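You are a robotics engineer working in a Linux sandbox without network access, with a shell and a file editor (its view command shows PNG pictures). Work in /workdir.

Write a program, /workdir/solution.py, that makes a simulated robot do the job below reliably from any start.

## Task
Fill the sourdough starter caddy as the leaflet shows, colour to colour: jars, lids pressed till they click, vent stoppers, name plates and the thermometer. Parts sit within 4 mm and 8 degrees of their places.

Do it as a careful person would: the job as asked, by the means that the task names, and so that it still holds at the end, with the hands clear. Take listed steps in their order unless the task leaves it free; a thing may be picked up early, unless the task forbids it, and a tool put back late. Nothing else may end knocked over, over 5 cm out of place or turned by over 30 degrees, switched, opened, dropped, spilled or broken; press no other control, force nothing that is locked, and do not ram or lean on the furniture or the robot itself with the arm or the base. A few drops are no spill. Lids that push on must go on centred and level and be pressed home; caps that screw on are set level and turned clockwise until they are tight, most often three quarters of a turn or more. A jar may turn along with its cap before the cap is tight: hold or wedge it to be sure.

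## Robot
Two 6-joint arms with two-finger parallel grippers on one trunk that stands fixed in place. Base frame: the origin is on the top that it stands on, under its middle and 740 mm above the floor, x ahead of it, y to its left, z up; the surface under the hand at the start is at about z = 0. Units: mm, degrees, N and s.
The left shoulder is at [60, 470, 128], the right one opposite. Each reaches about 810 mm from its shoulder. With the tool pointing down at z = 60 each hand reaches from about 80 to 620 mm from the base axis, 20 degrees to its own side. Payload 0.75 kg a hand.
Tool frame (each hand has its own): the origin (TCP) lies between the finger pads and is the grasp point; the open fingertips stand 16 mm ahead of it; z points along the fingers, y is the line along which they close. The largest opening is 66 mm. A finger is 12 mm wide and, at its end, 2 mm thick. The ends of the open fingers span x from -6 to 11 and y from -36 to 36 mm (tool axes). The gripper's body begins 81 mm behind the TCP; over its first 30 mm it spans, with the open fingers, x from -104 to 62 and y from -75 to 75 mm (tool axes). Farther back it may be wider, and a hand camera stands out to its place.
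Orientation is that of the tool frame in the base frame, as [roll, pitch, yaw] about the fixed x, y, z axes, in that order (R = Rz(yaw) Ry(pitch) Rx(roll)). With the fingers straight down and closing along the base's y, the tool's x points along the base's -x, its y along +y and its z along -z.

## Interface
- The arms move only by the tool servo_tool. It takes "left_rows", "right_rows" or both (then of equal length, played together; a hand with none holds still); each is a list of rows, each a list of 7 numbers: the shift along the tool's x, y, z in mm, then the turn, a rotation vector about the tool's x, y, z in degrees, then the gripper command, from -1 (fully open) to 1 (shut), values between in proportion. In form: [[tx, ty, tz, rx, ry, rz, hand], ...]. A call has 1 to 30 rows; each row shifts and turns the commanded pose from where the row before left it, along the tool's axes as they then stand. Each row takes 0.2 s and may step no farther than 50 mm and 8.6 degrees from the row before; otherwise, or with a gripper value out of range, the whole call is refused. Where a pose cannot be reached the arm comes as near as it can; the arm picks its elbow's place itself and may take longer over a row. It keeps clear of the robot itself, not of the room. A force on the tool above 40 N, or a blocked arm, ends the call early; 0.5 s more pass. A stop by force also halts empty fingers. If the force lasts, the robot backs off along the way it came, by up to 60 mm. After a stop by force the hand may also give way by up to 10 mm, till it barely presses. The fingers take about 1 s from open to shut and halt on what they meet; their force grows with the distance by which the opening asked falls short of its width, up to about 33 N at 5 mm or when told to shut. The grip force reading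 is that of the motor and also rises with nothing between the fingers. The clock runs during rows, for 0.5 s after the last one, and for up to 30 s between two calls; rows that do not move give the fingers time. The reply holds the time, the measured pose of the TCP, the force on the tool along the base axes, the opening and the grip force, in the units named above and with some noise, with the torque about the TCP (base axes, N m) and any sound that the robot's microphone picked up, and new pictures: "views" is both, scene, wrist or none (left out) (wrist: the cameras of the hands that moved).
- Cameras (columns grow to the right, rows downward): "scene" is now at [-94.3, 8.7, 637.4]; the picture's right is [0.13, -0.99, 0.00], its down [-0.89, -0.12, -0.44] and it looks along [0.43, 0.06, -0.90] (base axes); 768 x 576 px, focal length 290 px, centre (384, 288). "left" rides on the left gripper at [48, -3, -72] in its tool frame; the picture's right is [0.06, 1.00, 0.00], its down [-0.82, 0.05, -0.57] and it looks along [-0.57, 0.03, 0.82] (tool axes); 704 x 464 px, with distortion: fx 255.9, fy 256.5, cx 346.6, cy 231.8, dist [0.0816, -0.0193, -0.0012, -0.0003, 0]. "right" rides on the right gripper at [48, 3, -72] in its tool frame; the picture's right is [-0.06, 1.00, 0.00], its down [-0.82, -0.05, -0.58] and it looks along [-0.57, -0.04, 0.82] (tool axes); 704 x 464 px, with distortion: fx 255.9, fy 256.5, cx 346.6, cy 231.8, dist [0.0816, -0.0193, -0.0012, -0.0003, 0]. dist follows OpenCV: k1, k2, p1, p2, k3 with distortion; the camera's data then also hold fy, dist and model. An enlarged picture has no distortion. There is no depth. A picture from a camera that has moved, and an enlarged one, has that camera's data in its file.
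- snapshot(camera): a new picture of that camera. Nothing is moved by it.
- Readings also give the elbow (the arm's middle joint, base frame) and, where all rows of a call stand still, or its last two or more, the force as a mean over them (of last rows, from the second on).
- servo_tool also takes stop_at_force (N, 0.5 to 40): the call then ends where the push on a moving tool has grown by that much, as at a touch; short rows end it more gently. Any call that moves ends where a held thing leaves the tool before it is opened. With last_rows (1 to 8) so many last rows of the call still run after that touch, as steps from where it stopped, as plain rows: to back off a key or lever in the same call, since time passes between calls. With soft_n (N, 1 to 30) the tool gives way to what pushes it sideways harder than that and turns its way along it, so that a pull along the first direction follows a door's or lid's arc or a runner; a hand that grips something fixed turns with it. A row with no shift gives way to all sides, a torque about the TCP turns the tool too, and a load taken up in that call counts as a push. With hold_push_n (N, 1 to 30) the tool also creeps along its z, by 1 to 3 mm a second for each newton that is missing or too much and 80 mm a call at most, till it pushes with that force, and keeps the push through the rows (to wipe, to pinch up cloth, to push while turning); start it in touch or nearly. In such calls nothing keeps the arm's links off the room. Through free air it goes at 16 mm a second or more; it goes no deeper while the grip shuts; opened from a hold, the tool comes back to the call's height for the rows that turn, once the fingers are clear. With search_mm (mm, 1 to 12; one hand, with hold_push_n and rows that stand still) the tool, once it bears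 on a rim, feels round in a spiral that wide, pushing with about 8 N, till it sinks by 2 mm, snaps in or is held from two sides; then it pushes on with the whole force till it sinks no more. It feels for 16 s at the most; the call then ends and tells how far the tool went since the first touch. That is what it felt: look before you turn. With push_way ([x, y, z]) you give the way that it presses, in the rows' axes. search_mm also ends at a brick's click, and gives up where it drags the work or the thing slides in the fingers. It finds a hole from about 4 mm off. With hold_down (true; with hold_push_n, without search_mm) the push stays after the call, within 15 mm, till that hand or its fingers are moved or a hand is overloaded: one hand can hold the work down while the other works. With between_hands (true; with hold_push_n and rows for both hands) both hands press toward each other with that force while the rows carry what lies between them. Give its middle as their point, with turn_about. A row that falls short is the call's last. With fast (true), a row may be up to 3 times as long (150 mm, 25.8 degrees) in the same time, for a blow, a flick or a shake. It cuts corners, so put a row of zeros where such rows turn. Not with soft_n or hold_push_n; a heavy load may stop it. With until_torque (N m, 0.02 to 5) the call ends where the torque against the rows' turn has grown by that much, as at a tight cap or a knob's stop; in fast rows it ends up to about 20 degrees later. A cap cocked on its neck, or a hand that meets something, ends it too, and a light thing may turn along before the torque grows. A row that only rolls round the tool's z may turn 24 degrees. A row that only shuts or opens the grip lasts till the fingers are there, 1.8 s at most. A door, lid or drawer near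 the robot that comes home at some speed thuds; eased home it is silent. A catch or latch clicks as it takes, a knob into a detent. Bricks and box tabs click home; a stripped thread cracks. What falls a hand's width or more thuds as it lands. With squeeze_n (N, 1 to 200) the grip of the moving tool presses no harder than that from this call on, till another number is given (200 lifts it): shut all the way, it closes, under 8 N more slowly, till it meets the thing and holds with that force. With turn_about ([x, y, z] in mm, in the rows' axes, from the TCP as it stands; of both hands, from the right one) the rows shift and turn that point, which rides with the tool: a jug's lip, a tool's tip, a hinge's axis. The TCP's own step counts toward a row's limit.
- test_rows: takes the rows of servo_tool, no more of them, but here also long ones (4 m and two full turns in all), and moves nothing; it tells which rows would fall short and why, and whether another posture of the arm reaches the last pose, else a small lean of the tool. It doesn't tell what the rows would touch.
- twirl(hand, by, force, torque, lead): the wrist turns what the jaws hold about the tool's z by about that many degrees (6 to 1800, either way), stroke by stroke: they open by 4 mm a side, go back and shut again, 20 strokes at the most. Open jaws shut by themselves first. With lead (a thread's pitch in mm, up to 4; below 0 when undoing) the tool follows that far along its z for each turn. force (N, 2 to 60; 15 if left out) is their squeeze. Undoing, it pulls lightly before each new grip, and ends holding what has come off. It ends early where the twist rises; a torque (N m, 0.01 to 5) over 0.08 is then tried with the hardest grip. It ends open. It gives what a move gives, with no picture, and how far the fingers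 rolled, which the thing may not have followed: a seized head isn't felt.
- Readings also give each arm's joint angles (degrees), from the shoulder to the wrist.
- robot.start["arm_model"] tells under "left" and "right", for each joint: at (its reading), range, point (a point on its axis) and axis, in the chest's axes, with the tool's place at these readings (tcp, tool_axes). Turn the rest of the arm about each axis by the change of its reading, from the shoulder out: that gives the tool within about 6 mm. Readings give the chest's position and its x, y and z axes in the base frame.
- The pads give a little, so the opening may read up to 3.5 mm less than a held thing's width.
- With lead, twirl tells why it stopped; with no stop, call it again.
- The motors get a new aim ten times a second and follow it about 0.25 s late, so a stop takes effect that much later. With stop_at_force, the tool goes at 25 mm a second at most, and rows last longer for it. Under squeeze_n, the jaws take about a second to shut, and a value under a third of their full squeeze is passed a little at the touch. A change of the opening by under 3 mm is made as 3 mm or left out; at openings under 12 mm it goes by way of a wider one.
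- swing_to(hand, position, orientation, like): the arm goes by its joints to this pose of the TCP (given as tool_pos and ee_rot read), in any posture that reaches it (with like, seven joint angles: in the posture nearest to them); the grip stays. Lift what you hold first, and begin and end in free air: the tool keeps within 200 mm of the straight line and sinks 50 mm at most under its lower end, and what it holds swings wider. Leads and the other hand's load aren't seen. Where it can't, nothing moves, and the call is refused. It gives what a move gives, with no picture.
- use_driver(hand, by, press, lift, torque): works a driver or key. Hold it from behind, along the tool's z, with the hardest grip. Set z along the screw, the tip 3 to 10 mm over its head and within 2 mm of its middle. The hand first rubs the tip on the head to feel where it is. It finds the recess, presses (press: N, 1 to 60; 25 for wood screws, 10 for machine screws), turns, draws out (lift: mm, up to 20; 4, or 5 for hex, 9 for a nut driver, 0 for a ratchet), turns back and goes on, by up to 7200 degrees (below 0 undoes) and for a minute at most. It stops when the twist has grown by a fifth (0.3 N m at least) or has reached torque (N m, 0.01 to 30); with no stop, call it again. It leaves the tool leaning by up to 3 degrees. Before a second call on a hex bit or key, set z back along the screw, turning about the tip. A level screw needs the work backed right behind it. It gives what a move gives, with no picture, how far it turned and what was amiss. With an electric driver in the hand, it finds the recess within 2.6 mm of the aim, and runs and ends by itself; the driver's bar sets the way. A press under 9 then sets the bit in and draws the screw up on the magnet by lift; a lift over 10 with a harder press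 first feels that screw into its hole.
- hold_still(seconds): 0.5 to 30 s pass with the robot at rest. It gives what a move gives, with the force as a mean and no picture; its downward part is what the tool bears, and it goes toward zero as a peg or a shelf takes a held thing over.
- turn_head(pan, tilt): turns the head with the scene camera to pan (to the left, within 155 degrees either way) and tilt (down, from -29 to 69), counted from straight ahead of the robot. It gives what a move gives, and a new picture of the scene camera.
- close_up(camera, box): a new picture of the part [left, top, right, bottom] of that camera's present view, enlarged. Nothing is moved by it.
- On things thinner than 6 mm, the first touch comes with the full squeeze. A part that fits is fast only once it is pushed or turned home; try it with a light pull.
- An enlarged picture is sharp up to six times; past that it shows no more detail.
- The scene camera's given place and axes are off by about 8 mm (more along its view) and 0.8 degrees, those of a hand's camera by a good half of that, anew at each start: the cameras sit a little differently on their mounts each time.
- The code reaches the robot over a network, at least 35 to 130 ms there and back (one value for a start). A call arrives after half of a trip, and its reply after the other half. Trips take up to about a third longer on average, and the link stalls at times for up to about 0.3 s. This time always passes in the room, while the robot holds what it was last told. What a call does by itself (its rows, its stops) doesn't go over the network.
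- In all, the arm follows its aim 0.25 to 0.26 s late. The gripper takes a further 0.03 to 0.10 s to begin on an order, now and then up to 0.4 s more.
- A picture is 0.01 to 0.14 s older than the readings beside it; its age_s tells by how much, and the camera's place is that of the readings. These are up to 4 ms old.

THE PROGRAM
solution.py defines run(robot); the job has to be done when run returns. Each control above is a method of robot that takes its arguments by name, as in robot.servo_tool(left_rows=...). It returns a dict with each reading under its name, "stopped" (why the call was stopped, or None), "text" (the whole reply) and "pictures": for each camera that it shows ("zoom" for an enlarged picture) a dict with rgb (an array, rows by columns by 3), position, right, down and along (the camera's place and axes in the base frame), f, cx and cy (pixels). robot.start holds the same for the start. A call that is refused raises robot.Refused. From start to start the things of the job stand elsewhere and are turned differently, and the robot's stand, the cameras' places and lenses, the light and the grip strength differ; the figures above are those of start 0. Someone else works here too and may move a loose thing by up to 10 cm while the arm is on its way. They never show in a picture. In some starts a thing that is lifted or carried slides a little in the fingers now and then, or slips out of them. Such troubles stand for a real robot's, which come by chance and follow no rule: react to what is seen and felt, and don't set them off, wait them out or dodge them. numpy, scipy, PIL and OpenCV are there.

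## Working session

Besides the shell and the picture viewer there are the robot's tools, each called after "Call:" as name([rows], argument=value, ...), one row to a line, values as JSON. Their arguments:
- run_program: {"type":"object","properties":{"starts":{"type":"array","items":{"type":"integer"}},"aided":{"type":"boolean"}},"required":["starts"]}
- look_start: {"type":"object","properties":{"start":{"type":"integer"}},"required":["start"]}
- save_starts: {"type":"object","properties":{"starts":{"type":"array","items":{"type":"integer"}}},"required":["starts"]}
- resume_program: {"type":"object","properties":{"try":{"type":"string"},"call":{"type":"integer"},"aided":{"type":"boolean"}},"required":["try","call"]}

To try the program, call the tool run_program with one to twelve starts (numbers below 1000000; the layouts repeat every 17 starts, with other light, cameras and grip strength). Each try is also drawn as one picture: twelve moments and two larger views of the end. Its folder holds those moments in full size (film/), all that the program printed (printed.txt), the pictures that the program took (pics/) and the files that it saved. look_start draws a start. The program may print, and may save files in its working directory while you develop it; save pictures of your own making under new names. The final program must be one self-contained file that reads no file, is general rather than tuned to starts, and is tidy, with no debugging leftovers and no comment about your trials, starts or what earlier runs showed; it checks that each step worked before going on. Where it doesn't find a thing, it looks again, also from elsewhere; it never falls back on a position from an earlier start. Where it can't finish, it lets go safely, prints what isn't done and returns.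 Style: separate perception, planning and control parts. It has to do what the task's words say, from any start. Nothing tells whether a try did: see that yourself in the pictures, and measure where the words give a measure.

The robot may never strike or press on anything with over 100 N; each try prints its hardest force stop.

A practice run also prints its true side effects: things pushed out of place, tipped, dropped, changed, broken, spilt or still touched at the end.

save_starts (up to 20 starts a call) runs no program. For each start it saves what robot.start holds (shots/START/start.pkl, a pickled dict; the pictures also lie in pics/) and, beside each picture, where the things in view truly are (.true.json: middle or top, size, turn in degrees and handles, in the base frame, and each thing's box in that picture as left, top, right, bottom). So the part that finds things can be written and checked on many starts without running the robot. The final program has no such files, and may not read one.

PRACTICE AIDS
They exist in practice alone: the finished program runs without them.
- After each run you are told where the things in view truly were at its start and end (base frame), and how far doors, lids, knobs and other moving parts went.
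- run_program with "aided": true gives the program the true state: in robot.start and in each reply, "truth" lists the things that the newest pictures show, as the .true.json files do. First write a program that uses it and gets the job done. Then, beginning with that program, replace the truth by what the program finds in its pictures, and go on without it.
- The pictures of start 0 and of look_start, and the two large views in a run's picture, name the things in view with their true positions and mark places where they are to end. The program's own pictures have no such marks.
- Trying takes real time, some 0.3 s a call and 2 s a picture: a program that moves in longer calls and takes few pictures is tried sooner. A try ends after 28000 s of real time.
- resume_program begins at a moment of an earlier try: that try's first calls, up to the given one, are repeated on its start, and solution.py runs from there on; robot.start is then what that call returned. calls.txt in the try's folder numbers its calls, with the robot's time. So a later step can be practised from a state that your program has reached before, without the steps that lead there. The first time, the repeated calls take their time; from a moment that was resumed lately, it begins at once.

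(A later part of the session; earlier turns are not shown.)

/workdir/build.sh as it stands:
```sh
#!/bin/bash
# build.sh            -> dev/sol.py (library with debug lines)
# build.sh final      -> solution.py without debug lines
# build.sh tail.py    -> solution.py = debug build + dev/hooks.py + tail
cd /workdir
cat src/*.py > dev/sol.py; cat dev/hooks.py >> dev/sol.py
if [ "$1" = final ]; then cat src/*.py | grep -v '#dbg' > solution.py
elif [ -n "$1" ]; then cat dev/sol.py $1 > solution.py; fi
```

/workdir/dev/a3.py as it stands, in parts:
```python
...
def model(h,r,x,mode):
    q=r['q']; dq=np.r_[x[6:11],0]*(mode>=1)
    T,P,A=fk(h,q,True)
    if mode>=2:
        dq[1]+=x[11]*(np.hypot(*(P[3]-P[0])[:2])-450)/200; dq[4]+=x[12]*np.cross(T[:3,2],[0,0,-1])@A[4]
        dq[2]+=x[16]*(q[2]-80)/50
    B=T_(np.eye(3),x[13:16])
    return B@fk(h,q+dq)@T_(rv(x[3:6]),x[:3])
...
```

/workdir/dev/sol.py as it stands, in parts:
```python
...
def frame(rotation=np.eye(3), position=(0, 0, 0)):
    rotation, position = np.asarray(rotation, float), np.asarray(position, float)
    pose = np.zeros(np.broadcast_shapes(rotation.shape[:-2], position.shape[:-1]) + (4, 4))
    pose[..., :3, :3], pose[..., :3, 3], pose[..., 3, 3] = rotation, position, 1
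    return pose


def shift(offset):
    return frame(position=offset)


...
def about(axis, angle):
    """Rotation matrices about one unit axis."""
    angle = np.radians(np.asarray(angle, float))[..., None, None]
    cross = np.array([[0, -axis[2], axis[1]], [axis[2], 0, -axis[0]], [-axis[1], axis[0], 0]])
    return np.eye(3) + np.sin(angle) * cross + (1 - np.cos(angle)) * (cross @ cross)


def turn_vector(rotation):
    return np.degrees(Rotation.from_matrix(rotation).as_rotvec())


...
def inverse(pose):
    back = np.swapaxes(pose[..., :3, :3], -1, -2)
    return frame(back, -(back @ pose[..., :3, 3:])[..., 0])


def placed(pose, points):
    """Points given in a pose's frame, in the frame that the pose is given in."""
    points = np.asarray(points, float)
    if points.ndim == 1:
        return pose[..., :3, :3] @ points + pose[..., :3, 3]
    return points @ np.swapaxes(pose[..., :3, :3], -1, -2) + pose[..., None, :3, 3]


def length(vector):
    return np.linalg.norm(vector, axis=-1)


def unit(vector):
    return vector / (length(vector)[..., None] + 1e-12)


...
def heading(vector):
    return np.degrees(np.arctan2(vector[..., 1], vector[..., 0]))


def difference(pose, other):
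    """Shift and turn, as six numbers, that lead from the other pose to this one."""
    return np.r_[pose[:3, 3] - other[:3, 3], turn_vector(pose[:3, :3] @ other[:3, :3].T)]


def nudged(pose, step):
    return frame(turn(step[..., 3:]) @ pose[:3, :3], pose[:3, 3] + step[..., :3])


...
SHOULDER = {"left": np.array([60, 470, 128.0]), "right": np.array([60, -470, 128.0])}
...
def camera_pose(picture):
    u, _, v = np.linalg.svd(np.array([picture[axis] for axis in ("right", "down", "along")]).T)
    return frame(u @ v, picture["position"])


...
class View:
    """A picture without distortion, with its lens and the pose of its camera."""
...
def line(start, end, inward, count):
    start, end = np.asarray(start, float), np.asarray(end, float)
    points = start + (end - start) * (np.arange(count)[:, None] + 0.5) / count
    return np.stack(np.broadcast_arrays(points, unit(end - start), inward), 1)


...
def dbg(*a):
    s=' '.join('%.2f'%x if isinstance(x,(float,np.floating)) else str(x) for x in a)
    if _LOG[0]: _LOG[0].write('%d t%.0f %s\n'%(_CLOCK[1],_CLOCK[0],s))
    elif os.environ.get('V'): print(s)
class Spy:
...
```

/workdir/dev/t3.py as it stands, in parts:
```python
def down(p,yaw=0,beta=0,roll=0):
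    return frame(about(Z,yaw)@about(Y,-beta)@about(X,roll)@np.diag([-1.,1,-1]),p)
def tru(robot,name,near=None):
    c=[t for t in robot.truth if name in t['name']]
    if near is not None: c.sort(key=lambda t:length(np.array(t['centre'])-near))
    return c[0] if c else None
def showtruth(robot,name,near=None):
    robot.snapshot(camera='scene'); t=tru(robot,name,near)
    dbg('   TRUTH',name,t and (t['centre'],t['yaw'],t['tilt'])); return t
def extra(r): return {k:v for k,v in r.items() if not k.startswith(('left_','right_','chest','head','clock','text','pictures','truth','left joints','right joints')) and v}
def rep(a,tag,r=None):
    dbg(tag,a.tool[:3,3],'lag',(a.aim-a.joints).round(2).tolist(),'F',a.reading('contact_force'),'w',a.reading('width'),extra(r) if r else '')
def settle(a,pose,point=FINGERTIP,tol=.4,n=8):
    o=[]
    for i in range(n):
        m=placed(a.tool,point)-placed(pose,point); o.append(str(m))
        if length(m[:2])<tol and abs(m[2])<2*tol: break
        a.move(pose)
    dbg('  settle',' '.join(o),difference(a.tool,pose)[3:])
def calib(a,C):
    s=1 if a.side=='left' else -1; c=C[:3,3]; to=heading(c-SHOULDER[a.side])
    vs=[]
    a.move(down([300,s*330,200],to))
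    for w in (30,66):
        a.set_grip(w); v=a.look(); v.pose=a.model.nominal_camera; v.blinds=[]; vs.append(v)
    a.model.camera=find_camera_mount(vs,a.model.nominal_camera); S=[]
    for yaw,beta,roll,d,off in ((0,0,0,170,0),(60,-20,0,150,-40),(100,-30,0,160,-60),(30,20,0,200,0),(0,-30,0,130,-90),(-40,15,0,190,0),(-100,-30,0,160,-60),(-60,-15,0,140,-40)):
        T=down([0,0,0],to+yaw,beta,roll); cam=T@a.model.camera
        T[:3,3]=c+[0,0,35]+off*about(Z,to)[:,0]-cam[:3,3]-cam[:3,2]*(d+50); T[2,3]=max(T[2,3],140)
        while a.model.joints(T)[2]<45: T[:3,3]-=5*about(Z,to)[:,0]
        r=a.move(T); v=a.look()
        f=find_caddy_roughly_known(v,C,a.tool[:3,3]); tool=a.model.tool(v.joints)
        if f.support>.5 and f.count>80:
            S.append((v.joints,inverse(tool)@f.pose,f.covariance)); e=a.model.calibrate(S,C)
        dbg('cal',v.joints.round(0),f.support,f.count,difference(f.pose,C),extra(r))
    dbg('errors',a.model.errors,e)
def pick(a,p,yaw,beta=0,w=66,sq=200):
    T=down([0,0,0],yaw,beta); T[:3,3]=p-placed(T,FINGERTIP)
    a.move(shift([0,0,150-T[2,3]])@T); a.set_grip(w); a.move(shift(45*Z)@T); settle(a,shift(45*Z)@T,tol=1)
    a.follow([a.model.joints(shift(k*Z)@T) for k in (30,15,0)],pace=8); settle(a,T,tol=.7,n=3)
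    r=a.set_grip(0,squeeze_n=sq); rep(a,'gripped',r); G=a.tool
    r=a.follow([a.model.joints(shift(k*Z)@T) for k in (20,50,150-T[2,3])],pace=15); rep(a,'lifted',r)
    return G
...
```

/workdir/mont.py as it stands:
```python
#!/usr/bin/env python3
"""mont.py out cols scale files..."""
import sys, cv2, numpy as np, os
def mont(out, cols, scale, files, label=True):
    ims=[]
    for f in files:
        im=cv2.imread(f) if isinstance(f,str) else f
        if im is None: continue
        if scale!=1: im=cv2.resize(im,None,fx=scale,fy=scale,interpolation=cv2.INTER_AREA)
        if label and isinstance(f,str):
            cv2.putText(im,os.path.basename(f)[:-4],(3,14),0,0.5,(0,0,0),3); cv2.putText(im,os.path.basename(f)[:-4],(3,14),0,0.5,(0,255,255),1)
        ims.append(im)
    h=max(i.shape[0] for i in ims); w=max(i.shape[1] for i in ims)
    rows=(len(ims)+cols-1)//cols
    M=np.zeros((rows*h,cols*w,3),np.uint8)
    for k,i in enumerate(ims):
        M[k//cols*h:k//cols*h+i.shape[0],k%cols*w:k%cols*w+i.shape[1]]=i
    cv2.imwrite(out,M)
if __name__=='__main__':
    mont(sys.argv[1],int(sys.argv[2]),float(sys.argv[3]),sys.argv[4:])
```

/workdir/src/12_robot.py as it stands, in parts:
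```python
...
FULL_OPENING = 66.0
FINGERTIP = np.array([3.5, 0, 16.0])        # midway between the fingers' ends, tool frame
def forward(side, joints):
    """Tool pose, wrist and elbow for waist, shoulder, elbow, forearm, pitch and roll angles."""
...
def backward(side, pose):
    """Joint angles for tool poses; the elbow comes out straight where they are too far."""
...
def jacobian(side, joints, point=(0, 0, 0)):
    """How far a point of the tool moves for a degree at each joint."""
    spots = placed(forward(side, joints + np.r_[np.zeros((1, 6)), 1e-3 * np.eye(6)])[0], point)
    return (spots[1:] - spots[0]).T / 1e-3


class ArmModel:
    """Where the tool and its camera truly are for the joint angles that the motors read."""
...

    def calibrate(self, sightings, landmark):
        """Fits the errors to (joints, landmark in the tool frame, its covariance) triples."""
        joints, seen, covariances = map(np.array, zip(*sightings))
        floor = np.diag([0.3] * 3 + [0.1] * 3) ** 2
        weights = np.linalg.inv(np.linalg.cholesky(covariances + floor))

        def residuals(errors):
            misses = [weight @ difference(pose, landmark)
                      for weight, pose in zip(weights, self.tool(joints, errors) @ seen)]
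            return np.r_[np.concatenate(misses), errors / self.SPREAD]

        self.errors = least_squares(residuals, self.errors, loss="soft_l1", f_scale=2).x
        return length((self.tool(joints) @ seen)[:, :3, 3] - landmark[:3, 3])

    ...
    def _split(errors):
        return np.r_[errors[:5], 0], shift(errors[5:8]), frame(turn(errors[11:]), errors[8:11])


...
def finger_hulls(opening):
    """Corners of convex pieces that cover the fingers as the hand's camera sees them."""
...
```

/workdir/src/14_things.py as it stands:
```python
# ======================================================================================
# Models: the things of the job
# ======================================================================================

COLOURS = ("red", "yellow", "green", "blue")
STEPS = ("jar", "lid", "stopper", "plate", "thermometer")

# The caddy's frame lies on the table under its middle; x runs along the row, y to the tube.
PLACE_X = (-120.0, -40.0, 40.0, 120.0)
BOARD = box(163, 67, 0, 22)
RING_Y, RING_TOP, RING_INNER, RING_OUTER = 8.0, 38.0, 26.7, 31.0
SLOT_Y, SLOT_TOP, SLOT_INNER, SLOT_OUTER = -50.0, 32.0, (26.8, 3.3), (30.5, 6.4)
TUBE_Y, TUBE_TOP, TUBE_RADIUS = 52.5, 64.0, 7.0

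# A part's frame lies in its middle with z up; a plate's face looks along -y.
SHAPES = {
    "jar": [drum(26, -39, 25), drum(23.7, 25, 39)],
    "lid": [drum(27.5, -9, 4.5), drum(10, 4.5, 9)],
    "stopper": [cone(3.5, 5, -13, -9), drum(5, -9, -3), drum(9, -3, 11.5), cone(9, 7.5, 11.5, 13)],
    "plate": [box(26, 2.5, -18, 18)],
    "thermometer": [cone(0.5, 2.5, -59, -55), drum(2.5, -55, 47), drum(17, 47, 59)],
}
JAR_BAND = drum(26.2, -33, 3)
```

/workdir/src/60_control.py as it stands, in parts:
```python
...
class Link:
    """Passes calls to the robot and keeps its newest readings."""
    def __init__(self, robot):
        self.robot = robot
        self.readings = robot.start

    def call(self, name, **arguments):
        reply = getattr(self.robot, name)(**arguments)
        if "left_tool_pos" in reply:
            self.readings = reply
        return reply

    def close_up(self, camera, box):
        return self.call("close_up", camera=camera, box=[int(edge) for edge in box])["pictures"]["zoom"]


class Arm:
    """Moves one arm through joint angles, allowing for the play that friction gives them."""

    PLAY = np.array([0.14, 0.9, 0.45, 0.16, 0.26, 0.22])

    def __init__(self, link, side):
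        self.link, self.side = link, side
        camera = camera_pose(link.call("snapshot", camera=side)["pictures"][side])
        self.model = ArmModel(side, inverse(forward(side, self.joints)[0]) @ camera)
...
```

```bash
cd /workdir; python3 - <<'E'
s=open('src/60_control.py').read()
a=s.index('class Arm:')
s=s[:a]+'''class Trouble(Exception):
    """A step did not go as planned."""


class Arm:
    """Moves one arm through joint angles, allowing for its sag and for the play from friction."""

    PLAY = np.array([0.16, 0.3, 0.05, 0.15, 0.16, 0.2])
    PLAY_PER_LEVER = np.array([0, 0.1, 0.09, 0.1, 0.18, 0])
    SAG_PER_LEVER = np.array([0, 0.16, 0.08, 0.25, 0.12, 0])
    STIFFNESS = np.array([43, 265, 227, 10.4, 37, 10.4]) * 1000 * np.radians(1) ** 2

    def __init__(self, link, side):
        self.link, self.side = link, side
        camera = camera_pose(link.call("snapshot", camera=side)["pictures"][side])
        self.model = ArmModel(side, inverse(forward(side, self.joints)[0]) @ camera)
        self.aim = self.joints              # the joint angles that the motors were last sent to
        self.lean = np.zeros(6)             # the way in which each joint was last driven
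        self.bias = np.zeros(6)             # what the model of sag and play leaves unexplained
        self.grip = 1 - 2 * min(self.opening, FULL_OPENING) / FULL_OPENING
        self.gain = np.ones(3, np.float32)  # evens out the camera's colour cast

    def reading(self, name):
        return self.link.readings[f"{self.side}_{name}"]

    @property
    def opening(self):
        return self.reading("width")

    @property
    def lift_force(self):
        return self.reading("contact_force")[2]

    @property
    def joints(self):
        """The joint readings, made finer with the reading of the tool's position."""
        joints = np.delete(self.reading("joint angles"), 2)
        if self.side == "left":
            joints = joints * [-1, 1, 1, -1, 1, -1]
        slopes = jacobian(self.side, joints)
        miss = self.reading("tool_pos") - forward(self.side, joints)[0][:3, 3]
        return joints + slopes.T @ np.linalg.solve(slopes @ slopes.T + np.eye(3), miss)

    @property
    def tool(self):
        return self.model.tool(self.joints)

    def lead(self, joints):
        """How far the aim must be ahead of the joints to keep them going as they lean."""
        lever = -jacobian(self.side, joints, (0, 0, -110))[2]
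        return self.lean * (self.PLAY + self.PLAY_PER_LEVER * np.abs(lever)) - self.SAG_PER_LEVER * lever

    def send(self, aims, **options):
        """Plays rows that lead through the aims, splitting those that are too long."""
        path = [self.aim]
        for aim in aims:
            step = difference(*forward(self.side, [aim, path[-1]])[0])
            path.extend(np.linspace(path[-1], aim, int(max(length(step[:3]) / 45, length(step[3:]) / 7.5)) + 2)[1:])
        poses = forward(self.side, path)[0]
        steps = inverse(poses[:-1]) @ poses[1:]
        rows = np.c_[steps[:, :3, 3], turn_vector(steps[:, :3, :3]), np.full(len(steps), self.grip)]
        for first in range(0, len(rows), 30):
            reply = self.link.call("servo_tool", **{f"{self.side}_rows": rows[first:first + 30].tolist()}, **options)
            self.aim = path[min(first + 30, len(rows))]
            if reply["stopped"] or "out of reach" in reply["text"]:
                self.aim, self.bias = self.joints, np.zeros(6)
                raise Trouble(reply["stopped"] or "the arm fell short")

    def drive(self, goals, free=True, slack=0.05):
        """Takes the joints through some angles, a row each; in free air it learns from the miss."""
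        aims, reached, driven = [], self.joints, np.zeros(6, bool)
        for goal in goals:
            moves = np.abs(goal - reached) > slack
            self.lean = np.where(moves, np.sign(goal - reached), self.lean)
            reached, driven = np.where(moves, goal, reached), driven | moves
            aims.append(np.where(driven, reached + self.bias + self.lead(reached), self.aim))
        self.send(aims)
        if free:
            self.bias = np.where(driven, self.aim - self.joints - self.lead(self.joints), self.bias).clip(-2, 2)

    def follow(self, waypoints, pace=25.0, free=True):
        """Drives through joint waypoints at up to so many mm a row, easing in and out."""
        path = np.vstack([self.joints, waypoints])
        path = np.vstack([path[:1]] + [np.linspace(a, b, 13)[1:] for a, b in zip(path, path[1:])])
        poses = forward(self.side, path)[0]
        steps = inverse(poses[:-1]) @ poses[1:]
        effort = np.max([length(steps[:, :3, 3]) / pace, length(turn_vector(steps[:, :3, :3])) / 7,
                         np.abs(np.diff(path, axis=0)).max(1) / 12], 0)
        effort = np.r_[0, np.cumsum(effort + 1e-6)]
        rows = np.arange(int(effort[-1] + min(effort[-1], 2.5)) + 1)
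        progress = np.cumsum(np.minimum(np.minimum(rows + 1, rows[::-1] + 0.6), 3))
        progress = progress / progress[-1] * effort[-1]
        self.drive(np.array([np.interp(progress, effort, angles) for angles in path.T]).T, free)

    def move(self, pose, pace=12.0, free=True):
        """Takes the tool to a nearby pose along a straight line."""
        start = self.tool
        shares = np.linspace(0, 1, 5)[1:, None]
        self.follow(self.model.joints(nudged(start, shares * difference(pose, start))), pace, free)

    def nudge(self, point, miss, weights, free=True):
        """Shifts a point of the tool with as few joints as will do, since each moves in jerks."""
        joints = self.joints
        slopes = self.model.slopes(joints, point) * weights[:, None]
        best = (np.inf, None)
        for count in (1, 2, 3):
            for chosen in map(list, itertools.combinations(range(5), count)):
                part = slopes[:, chosen]
                step = np.linalg.solve(part.T @ part + 0.2 * np.eye(count), part.T @ (miss * weights))
                jerk = np.where(np.sign(step) == self.lean[chosen], 1, 1.5) * np.array([0.04, 0.1, 0.1, 0.14, 0.1])[chosen]
                cost = length(part @ step - miss * weights) ** 2 + ((part * jerk) ** 2).sum() + 0.2 * step @ step
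                best = min(best, (cost, np.eye(6)[:, chosen] @ step), key=lambda option: option[0])
        self.drive([joints + best[1]], free, slack=1e-3)

    def settle(self, pose, point, sideways, upward, tries=10):
        """Brings a point of the tool to where the pose has it, within the two tolerances."""
        log = []  #dbg
        for attempt in range(tries + 1):
            miss = placed(pose, point) - placed(self.tool, point)
            log.append(str(miss))  #dbg
            askew = length(difference(pose, self.tool)[3:]) > 1.3
            if attempt == tries or (length(miss[:2]) < sideways * (1 + attempt / 10) and abs(miss[2]) < upward and not askew):
                break
            if askew or length(miss[:2]) > 4 or abs(miss[2]) > 8:
                self.move(pose, pace=6)
            else:
                miss[2] *= abs(miss[2]) > 0.8 * upward
                self.nudge(point, miss, np.array([1, 1, min(1, 2 * sideways / upward)]))
        dbg('  settle', len(log) - 1, ' '.join(log), difference(self.tool, pose)[3:])  #dbg
        return miss

    def set_grip(self, opening, **options):
        self.grip = float(np.clip(1 - 2 * opening / FULL_OPENING, -1, 1))
        self.send([self.aim], **options)

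    def look(self, box=(112, 20, 592, 336)):
        """A view from the hand's camera."""
        picture = self.link.close_up(self.side, box)
        joints = backward(self.side, camera_pose(picture) @ inverse(self.model.nominal_camera))
        tool, opening = self.model.tool(joints), min(self.opening, FULL_OPENING)
        return View(picture["rgb"] * self.gain, picture["f"], np.array([picture["cx"], picture["cy"]]) - 0.5,
                    tool @ self.model.camera, [placed(tool, hull) for hull in finger_hulls(opening)],
                    joints, opening)


'''
s=s.replace('''            self.readings = reply
''','''            self.readings = reply
        self.sounds += [reply["heard"]] if reply.get("heard") else []
''').replace('''        self.readings = robot.start
''','''        self.readings = robot.start
        self.sounds = []
''')
open('src/60_control.py','w').write(s)
s=open('src/12_robot.py').read()
s=s.replace('''    def calibrate(''','''    def slopes(self, joints, point):
        offsets, _, tool = self._split(self.errors)
        return jacobian(self.side, joints + offsets, placed(tool, point))

    def calibrate(''')
open('src/12_robot.py','w').write(s)
s=open('src/14_things.py').read()
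s=s.replace('0, 22)','0, 24)').replace('8.0, 38.0','8.0, 40.0').replace('-50.0, 32.0','-50.0, 34.0')
open('src/14_things.py','w').write(s)
s=open('dev/tlib.py').read()
a=s.index('def settle'); b=s.index('def calib')
s=s[:a]+'def go(a,T,pace=35): a.follow([a.model.joints(T)],pace)\n'+s[b:s.index('def pick')].replace('a.move(','go(a,').replace(',extra(r)','')
s+='''
def pick(a,p,yaw,beta=0,w=66,sq=200,pt=FINGERTIP):
    T=down([0,0,0],yaw,beta); T[:3,3]=p-placed(T,pt)
    go(a,shift([0,0,170-T[2,3]])@T); a.set_grip(w); a.move(shift(35*Z)@T,20); a.settle(shift(35*Z)@T,pt,1,4)
    a.move(shift(3*Z)@T,pace=8); a.settle(T,pt,1,1,4)
    a.set_grip(0,squeeze_n=sq); rep(a,'gripped'); G=a.tool
    a.move(shift([0,0,190-T[2,3]])@T,pace=20); rep(a,'lifted')
    return G
def sink(a,point,step,n):
    o=[]
    for i in range(n):
        J=a.model.slopes(a.joints,point); a.send([a.aim-np.eye(6)[1]*step/J[2,1]]); o.append('%s F%.0f'%(placed(a.tool,point),a.lift_force))
    dbg('  sink',' '.join(o))
'''
open('dev/tlib.py','w').write(s)
E
cp dev/tlib.py dev/t3.py; cat >> dev/t3.py <<'E'
def run(robot):
    robot=Spy(robot); link=Link(robot); L,R=Arm(link,'left'),Arm(link,'right')
    t=tru(robot,'caddy') or showtruth(robot,'caddy'); C=frame(about(Z,t['yaw']),[*t['centre'][:2],0]); park={L:down([300,430,320]),R:down([300,-430,320])}
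    for a in (L,R): go(a,park[a])
    for a in (R,L): calib(a,C); go(a,park[a])
    pickle.dump([(a.model.errors,a.model.camera,a.model.nominal_camera,a.aim,a.bias,a.lean) for a in (L,R)],open('cal.pkl','wb')); dbg('SAVED')
    p=np.array([289,374,28.]); G=pick(L,p+2*Z,3); showtruth(robot,'wheat name'); a=L
    tip=placed(inverse(G),p-18*Z)
    for off in (0,1.5,-1.5,2.5,-2.5):
        T=down([0,0,0],7); T[:3,3]=placed(C,[-40,-50+off,34])-placed(T,tip)
        if off==0: go(a,shift(100*Z)@T)
        a.move(shift(20*Z)@T); q=a.model.joints(T); q[1]+=4/a.model.slopes(q,tip)[2,1]
        a.settle(a.model.tool(q),tip,.4,1.5); v=a.look(); t=showtruth(robot,'wheat name'); dbg('off',off,placed(inverse(C),t['centre']))
        sink(a,tip,4,5); t=showtruth(robot,'wheat name'); a.look()
        if t['centre'][2]>47:
            r=link.call('servo_tool',left_rows=[[0,0,0,0,0,0,1]]*3,hold_push_n=8,search_mm=4); rep(a,'search',r); showtruth(robot,'wheat name'); dbg(tru(robot,'caddy')['centre'])
        a.move(shift(30*Z)@T); a.move(shift(35*Z)@T)
E
./build.sh dev/t3.py
```

```text
(no output)
```

Call:
run_program(starts=[15], aided=true)

```text
start 15: the program ran to its end; ended at 230 s after 162 calls; force stops 0; side effects: starter name1 is still touched; picture: runs/014_start15/film.png
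truly, at the start (base frame, mm): starter caddy middle [263.0, -7.0, 32.0], turned -83.0 degrees; rye starter jar middle [338.0, 453.0, 49.0], turned 25.0 degrees; vent stopper middle [494.0, -347.0, 13.0], turned 155.0 degrees; rye name plate middle [240.0, 271.0, 28.0], turned -87.0 degrees; wheat starter jar middle [104.0, 308.0, 39.0], turned 66.0 degrees; vent stopper middle [392.0, -42.0, 13.0], turned -41.0 degrees; wheat name plate middle [289.0, 374.0, 28.0], turned -87.0 degrees; spelt starter jar middle [499.0, 390.0, 49.0], turned 136.0 degrees; vent stopper middle [386.0, -485.0, 13.0], turned 79.0 degrees; spelt name plate middle [234.0, 370.0, 28.0], turned -87.0 degrees; barley starter jar middle [111.0, 170.0, 39.0], turned -21.0 degrees; vent stopper middle [467.0, -278.0, 13.0], turned 49.0 degrees; barley name plate middle [295.0, 274.0, 28.0], turned -87.0 degrees; dial thermometer middle [281.0, -299.0, 20.0], turned 5.0 degrees; red jar lid middle [313.0, -550.0, 9.0], turned -74.0 degrees; yellow jar lid middle [163.0, -295.0, 19.0], turned -63.0 degrees
truly, at the end (base frame, mm): starter caddy middle [263.0, -7.0, 32.0], turned -83.0 degrees; rye starter jar middle [338.0, 453.0, 49.0], turned 25.0 degrees; vent stopper middle [494.0, -347.0, 13.0], turned 155.0 degrees; rye name plate middle [240.0, 271.0, 28.0], turned -87.0 degrees; wheat starter jar middle [104.0, 308.0, 39.0], turned 66.0 degrees; vent stopper middle [392.0, -42.0, 13.0], turned -41.0 degrees; wheat name plate middle [217.0, 25.0, 95.0], turned -83.0 degrees; spelt starter jar middle [499.0, 390.0, 49.0], turned 136.0 degrees; vent stopper middle [386.0, -485.0, 13.0], turned 79.0 degrees; spelt name plate middle [234.0, 371.0, 28.0], turned -87.0 degrees; barley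 starter jar middle [111.0, 170.0, 39.0], turned -21.0 degrees; vent stopper middle [467.0, -278.0, 13.0], turned 49.0 degrees; barley name plate middle [295.0, 274.0, 28.0], turned -87.0 degrees; dial thermometer middle [281.0, -299.0, 20.0], turned 5.0 degrees; red jar lid middle [313.0, -550.0, 9.0], turned -74.0 degrees; yellow jar lid middle [163.0, -295.0, 19.0], turned -63.0 degrees
```

```bash
cd /workdir; grep -v ' cal ' runs/014*/log.txt | cut -c1-420
```

```text
9 t12 fingers 0.98 [ 9.4  2.3 -7.6 -0.3  0.2 -0.3]
25 t39 errors [-0.3  0.1  0.2  1.8 -0.6  1.6 -2.3  3.3  0.5  0.7 -1.  -0.2  0.2  0.6] [0.5 0.6 1.1 0.4 0.8 0.5 0.4 0.4]
31 t49 fingers 0.97 [ 5.1 -5.8 -7.5  0.1  0.5  0.4]
47 t76 errors [-1.8  0.6 -0.6  2.   3.1 16.6  2.4  1.7 -0.5 -0.9 -0.5  0.3  0.1  5.5] [0.3 0.6 0.6 0.7 0.5 1.1 0.7 0.2]
48 t81 SAVED
52 t86   settle 1 [0.5 3.2 0.1] [ 0.6 -0.5  0.5] [-0.1  0.4  0.9]
56 t91   settle 3 [ 0.5 -0.1 -4.3] [ 1.4 -0.3  1.7] [-0.8  0.6  1.1] [-0.6  0.7 -0.7] [-0.1  0.1 -0.1]
57 t92 gripped [291.4 373.1  47.2] lag [-0.03, -0.51, -0.08, 1.15, 0.43, -0.52] F [2.4, -2.8, 0.2] w 51.00 
58 t95 lifted [292.6 376.1 192.1] lag [-0.78, -0.55, -0.76, 0.88, 0.32, -0.65] F [1.4, -1.8, -5.8] w 51.00 
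59 t95    TRUTH wheat name ([289.0, 378.0, 173.0], -87.0, 1)
62 t103   settle 1 [ -1.4  -2.3 -14.4] [-0.4 -0.2 -0.1] [0.4 0.2 0. ]
64 t103    TRUTH wheat name ([215.0, 26.0, 58.0], -83.0, 1)
64 t103 off 0 [-38.6 -43.6  58. ]
69 t107   sink [208.9  26.   34.5] F4 [208.5  26.7  31.4] F6 [208.5  26.7  31.2] F10 [208.4  26.7  31.1] F13 [208.7  26.4  30.4] F15
70 t107    TRUTH wheat name ([214.0, 26.0, 51.0], -83.0, 1)
72 t115 search [218.   21.3  59.4] lag [-0.81, 0.21, 2.37, -0.45, -0.61, -0.63] F [-2.1, 3.6, 1.0] w 50.80 {'stopped': 'stopped in row 3 (left hand): it sank and bears again, or is held from two sides; the commanded pose is now the measured one', 'the left tool went since the first touch': [7.1, -4.1, -8.6], 'stopped in row 3 (left hand)': 'it sank and bears again, or is held from two sides; the commanded pose is now
73 t115    TRUTH wheat name ([221.0, 22.0, 42.0], -83.0, 1)
73 t115 [263.0, -7.0, 32.0]
79 t123   settle 3 [ -1.    3.4 -16.7] [-0.9  0.9 -4.7] [ 0.9  1.  -0.2] [0.2 0.1 1. ] [0.5 0.3 0.1]
81 t123    TRUTH wheat name ([215.0, 26.0, 57.0], -83.0, 1)
81 t123 off 1.50 [-38.6 -43.6  57. ]
86 t127   sink [209.8  28.3  31.8] F1 [209.6  28.7  31.2] F7 [209.7  28.6  31.1] F8 [209.7  28.6  31. ] F12 [209.7  28.4  30.9] F15
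87 t127    TRUTH wheat name ([215.0, 28.0, 51.0], -83.0, 1)
89 t135 search [216.9  23.5  59.8] lag [-0.95, 0.47, 4.78, -0.72, -1.81, -0.81] F [2.6, -8.9, 7.1] w 50.80 {'stopped': 'stopped in row 3 (left hand): it sank and bears again, or is held from two sides; the commanded pose is now the measured one', 'the left tool went since the first touch': [4.5, -3.3, -8.4], 'stopped in row 3 (left hand)': 'it sank and bears again, or is held from two sides; the commanded pose is now
90 t135    TRUTH wheat name ([220.0, 24.0, 43.0], -83.0, 2)
90 t135 [263.0, -7.0, 32.0]
103 t158   settle 10 [ -3.5  10.8 -27.7] [ -3.1  12.9 -12.3] [ -3.9  13.2 -10.6] [ -4.   11.4 -10.8] [ -3.7  13.9 -12.6] [ -3.8  11.  -10.5] [ -3.1  14.8 -11.4] [ -3.4  11.  -11.7] [-2.8 10.8 -9.4] [ -4.9  12.6 -12.5] [ -4.   13.  -10.9] [-2.1 -0.8  0.3]
105 t158    TRUTH wheat name ([216.0, 13.0, 69.0], -83.0, 3)
105 t158 off -1.50 [-25.6 -44.2  69. ]
110 t162   sink [210.7  13.8  46.1] F4 [210.3  15.6  41.7] F2 [209.8  16.7  36.2] F1 [209.3  18.7  31.9] F1 [209.2  19.   30.9] F2
111 t162    TRUTH wheat name ([215.0, 19.0, 51.0], -83.0, 1)
113 t171 search [217.9  17.3  58.7] lag [-1.81, 1.1, 3.54, -0.5, 0.21, -1.92] F [1.1, -3.8, 3.9] w 50.80 {'stopped': 'stopped in row 3 (left hand): it sank and bears again, or is held from two sides; the commanded pose is now the measured one', 'the left tool went since the first touch': [6.5, -0.6, -9.5], 'stopped in row 3 (left hand)': 'it sank and bears again, or is held from two sides; the commanded pose is now t
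114 t171    TRUTH wheat name ([221.0, 18.0, 42.0], -83.0, 1)
114 t171 [263.0, -7.0, 32.0]
127 t191   settle 10 [ -1.3   7.9 -25.8] [-2.7  7.9 -9.2] [-2.3  8.7 -8. ] [-2.4  8.6 -8.8] [-2.3  9.  -8.4] [-2.2  6.6 -8.3] [-4.4  8.  -8.8] [-2.1  9.6 -7.4] [-1.1  8.2 -8. ] [-3.4  9.3 -7.6] [-2.7  8.  -8. ] [-1.3 -0.4 -0.2]
129 t191    TRUTH wheat name ([219.0, 19.0, 66.0], -83.0, 2)
129 t191 off 2.50 [-31.2 -40.5  66. ]
134 t195   sink [213.5  19.6  43.7] F5 [213.3  20.2  37.8] F2 [212.9  21.2  33.3] F1 [212.4  22.3  28.9] F2 [212.3  23.5  25.4] F1
135 t195    TRUTH wheat name ([218.0, 23.0, 46.0], -83.0, 1)
149 t214   settle 10 [ -1.1   5.8 -25.2] [-2.8  7.5 -8.9] [-4.5  9.2 -6.9] [-1.4  9.  -9.7] [-4.1  9.8 -8.8] [-1.2  7.9 -8.1] [-2.3  9.8 -6.3] [-1.7  7.7 -7.3] [-2.   8.1 -6.6] [-1.5  4.2 -7.5] [-3.8  8.4 -7.3] [-1.7 -0.5  0.2]
151 t214    TRUTH wheat name ([215.0, 17.0, 66.0], -83.0, 2)
151 t214 off -2.50 [-29.7 -44.7  66. ]
156 t218   sink [209.7  17.4  42.8] F3 [209.6  18.1  39.4] F3 [209.3  19.   36. ] F3 [209.1  20.9  30.6] F1 [209.1  20.9  30.6] F4
157 t218    TRUTH wheat name ([214.0, 21.0, 51.0], -83.0, 1)
159 t227 search [217.5  18.2  58.9] lag [-2.56, 1.19, 3.77, -0.53, 1.3, -2.67] F [0.5, -2.8, 4.2] w 50.80 {'stopped': 'stopped in row 3 (left hand): it sank and bears again, or is held from two sides; the commanded pose is now the measured one', 'the left tool went since the first touch': [6.3, -1.7, -9.1], 'stopped in row 3 (left hand)': 'it sank and bears again, or is held from two sides; the commanded pose is now 
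160 t227    TRUTH wheat name ([221.0, 19.0, 42.0], -83.0, 1)
160 t227 [263.0, -7.0, 32.0]
```

```bash
cd /workdir; cp dev/tlib.py dev/t3.py; cat >> dev/t3.py <<'E'
def run(robot):
    robot=Spy(robot); link=Link(robot); L,R=Arm(link,'left'),Arm(link,'right'); park={L:down([300,430,320]),R:down([300,-430,320])}
    for a,s in zip((L,R),pickle.load(open('/workdir/runs/014_start15/cal.pkl','rb'))): a.model.errors,a.model.camera,a.model.nominal_camera,a.aim,a.bias,a.lean=s
    out=[]
    for a,items in ((L,[('jar',[111,170,39],200,300),('jar',[338,453,49],200,300),('plate',[234,370,28],150,260),('caddy',[263,-7,40],150,400)]),(R,[('lid',[163,-295,19],130,260),('stopper',[386,-485,13],130,130),('thermometer',[281,-299,20],150,330),('sock',[250,-430,20],170,400)])):
        for name,p,d,w in items:
            p=np.array(p,float); to=heading(p-SHOULDER[a.side])
            for yaw,beta in ((0,-20),(0,15),(80,15),(-80,10)):
                T=down([0,0,0],to+yaw,beta); cam=T@a.model.camera; ray=unit(cam[:3,2]-.25*cam[:3,1]); T[:3,3]=p-cam[:3,3]-ray*d
                q=a.model.joints(T)
                if not(40<q[2]<160 and 15<q[4]<122) or forward(a.side,q)[1][1]<-520: continue
                go(a,shift([0,0,max(0,200-T[2,3])])@T); a.move(T,25); a.send([a.aim])
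                v=a.look([347-w/2,168-w/3,347+w/2,168+w/3]); v.rgb=v.rgb.astype(np.uint8); out.append((name,p,v.__dict__))
                a.move(shift([0,0,max(0,170-T[2,3])])@T,35)
                if name in('sock','plate'):
                    for t in robot.snapshot(camera=a.side)['truth']:
                        if 'board' in t['name'] or 'leaf' in t['name']: dbg(t)
        go(a,park[a])
    pickle.dump(out,open('views.pkl','wb'))
E
./build.sh dev/t3.py
```

```text
(no output)
```

Call:
resume_program(try="014_start15", call=48, aided=true)

```text
start 15: the program ran to its end; ended at 317 s after 156 calls; force stops 0; side effects: none; picture: runs/015_start15/film.png
truly, at the start (base frame, mm): starter caddy middle [263.0, -7.0, 32.0], turned -83.0 degrees; rye starter jar middle [338.0, 453.0, 49.0], turned 25.0 degrees; vent stopper middle [494.0, -347.0, 13.0], turned 155.0 degrees; rye name plate middle [240.0, 271.0, 28.0], turned -87.0 degrees; wheat starter jar middle [104.0, 308.0, 39.0], turned 66.0 degrees; vent stopper middle [392.0, -42.0, 13.0], turned -41.0 degrees; wheat name plate middle [289.0, 374.0, 28.0], turned -87.0 degrees; spelt starter jar middle [499.0, 390.0, 49.0], turned 136.0 degrees; vent stopper middle [386.0, -485.0, 13.0], turned 79.0 degrees; spelt name plate middle [234.0, 370.0, 28.0], turned -87.0 degrees; barley starter jar middle [111.0, 170.0, 39.0], turned -21.0 degrees; vent stopper middle [467.0, -278.0, 13.0], turned 49.0 degrees; barley name plate middle [295.0, 274.0, 28.0], turned -87.0 degrees; dial thermometer middle [281.0, -299.0, 20.0], turned 5.0 degrees; red jar lid middle [313.0, -550.0, 9.0], turned -74.0 degrees; yellow jar lid middle [163.0, -295.0, 19.0], turned -63.0 degrees
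truly, at the end (base frame, mm): starter caddy middle [263.0, -7.0, 32.0], turned -83.0 degrees; rye starter jar middle [338.0, 453.0, 49.0], turned 25.0 degrees; vent stopper middle [494.0, -347.0, 13.0], turned 155.0 degrees; rye name plate middle [240.0, 271.0, 28.0], turned -87.0 degrees; wheat starter jar middle [104.0, 308.0, 39.0], turned 66.0 degrees; vent stopper middle [392.0, -42.0, 13.0], turned -41.0 degrees; wheat name plate middle [289.0, 374.0, 28.0], turned -87.0 degrees; spelt starter jar middle [499.0, 390.0, 49.0], turned 136.0 degrees; vent stopper middle [386.0, -485.0, 13.0], turned 79.0 degrees; spelt name plate middle [234.0, 370.0, 28.0], turned -87.0 degrees; barley starter jar middle [111.0, 170.0, 39.0], turned -21.0 degrees; vent stopper middle [467.0, -278.0, 13.0], turned 49.0 degrees; barley name plate middle [295.0, 274.0, 28.0], turned -87.0 degrees; dial thermometer middle [281.0, -299.0, 20.0], turned 5.0 degrees; red jar lid middle [313.0, -550.0, 9.0], turned -74.0 degrees; yellow jar lid middle [163.0, -295.0, 19.0], turned -63.0 degrees
```

```bash
cd /workdir; cut -d' ' -f3- runs/015*/log.txt | cut -c1-170 | sort -u; python3 mont.py v/f.png 6 0.4 runs/015*/pics/*zoom.png; grep -ho '{"name": "[a-z ]*\(board\|leaflet\)[^}]*}' shots/*/pics/*.true.json | cut -c10-140 | sort -u | head -20
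```

```text
(no output)
```

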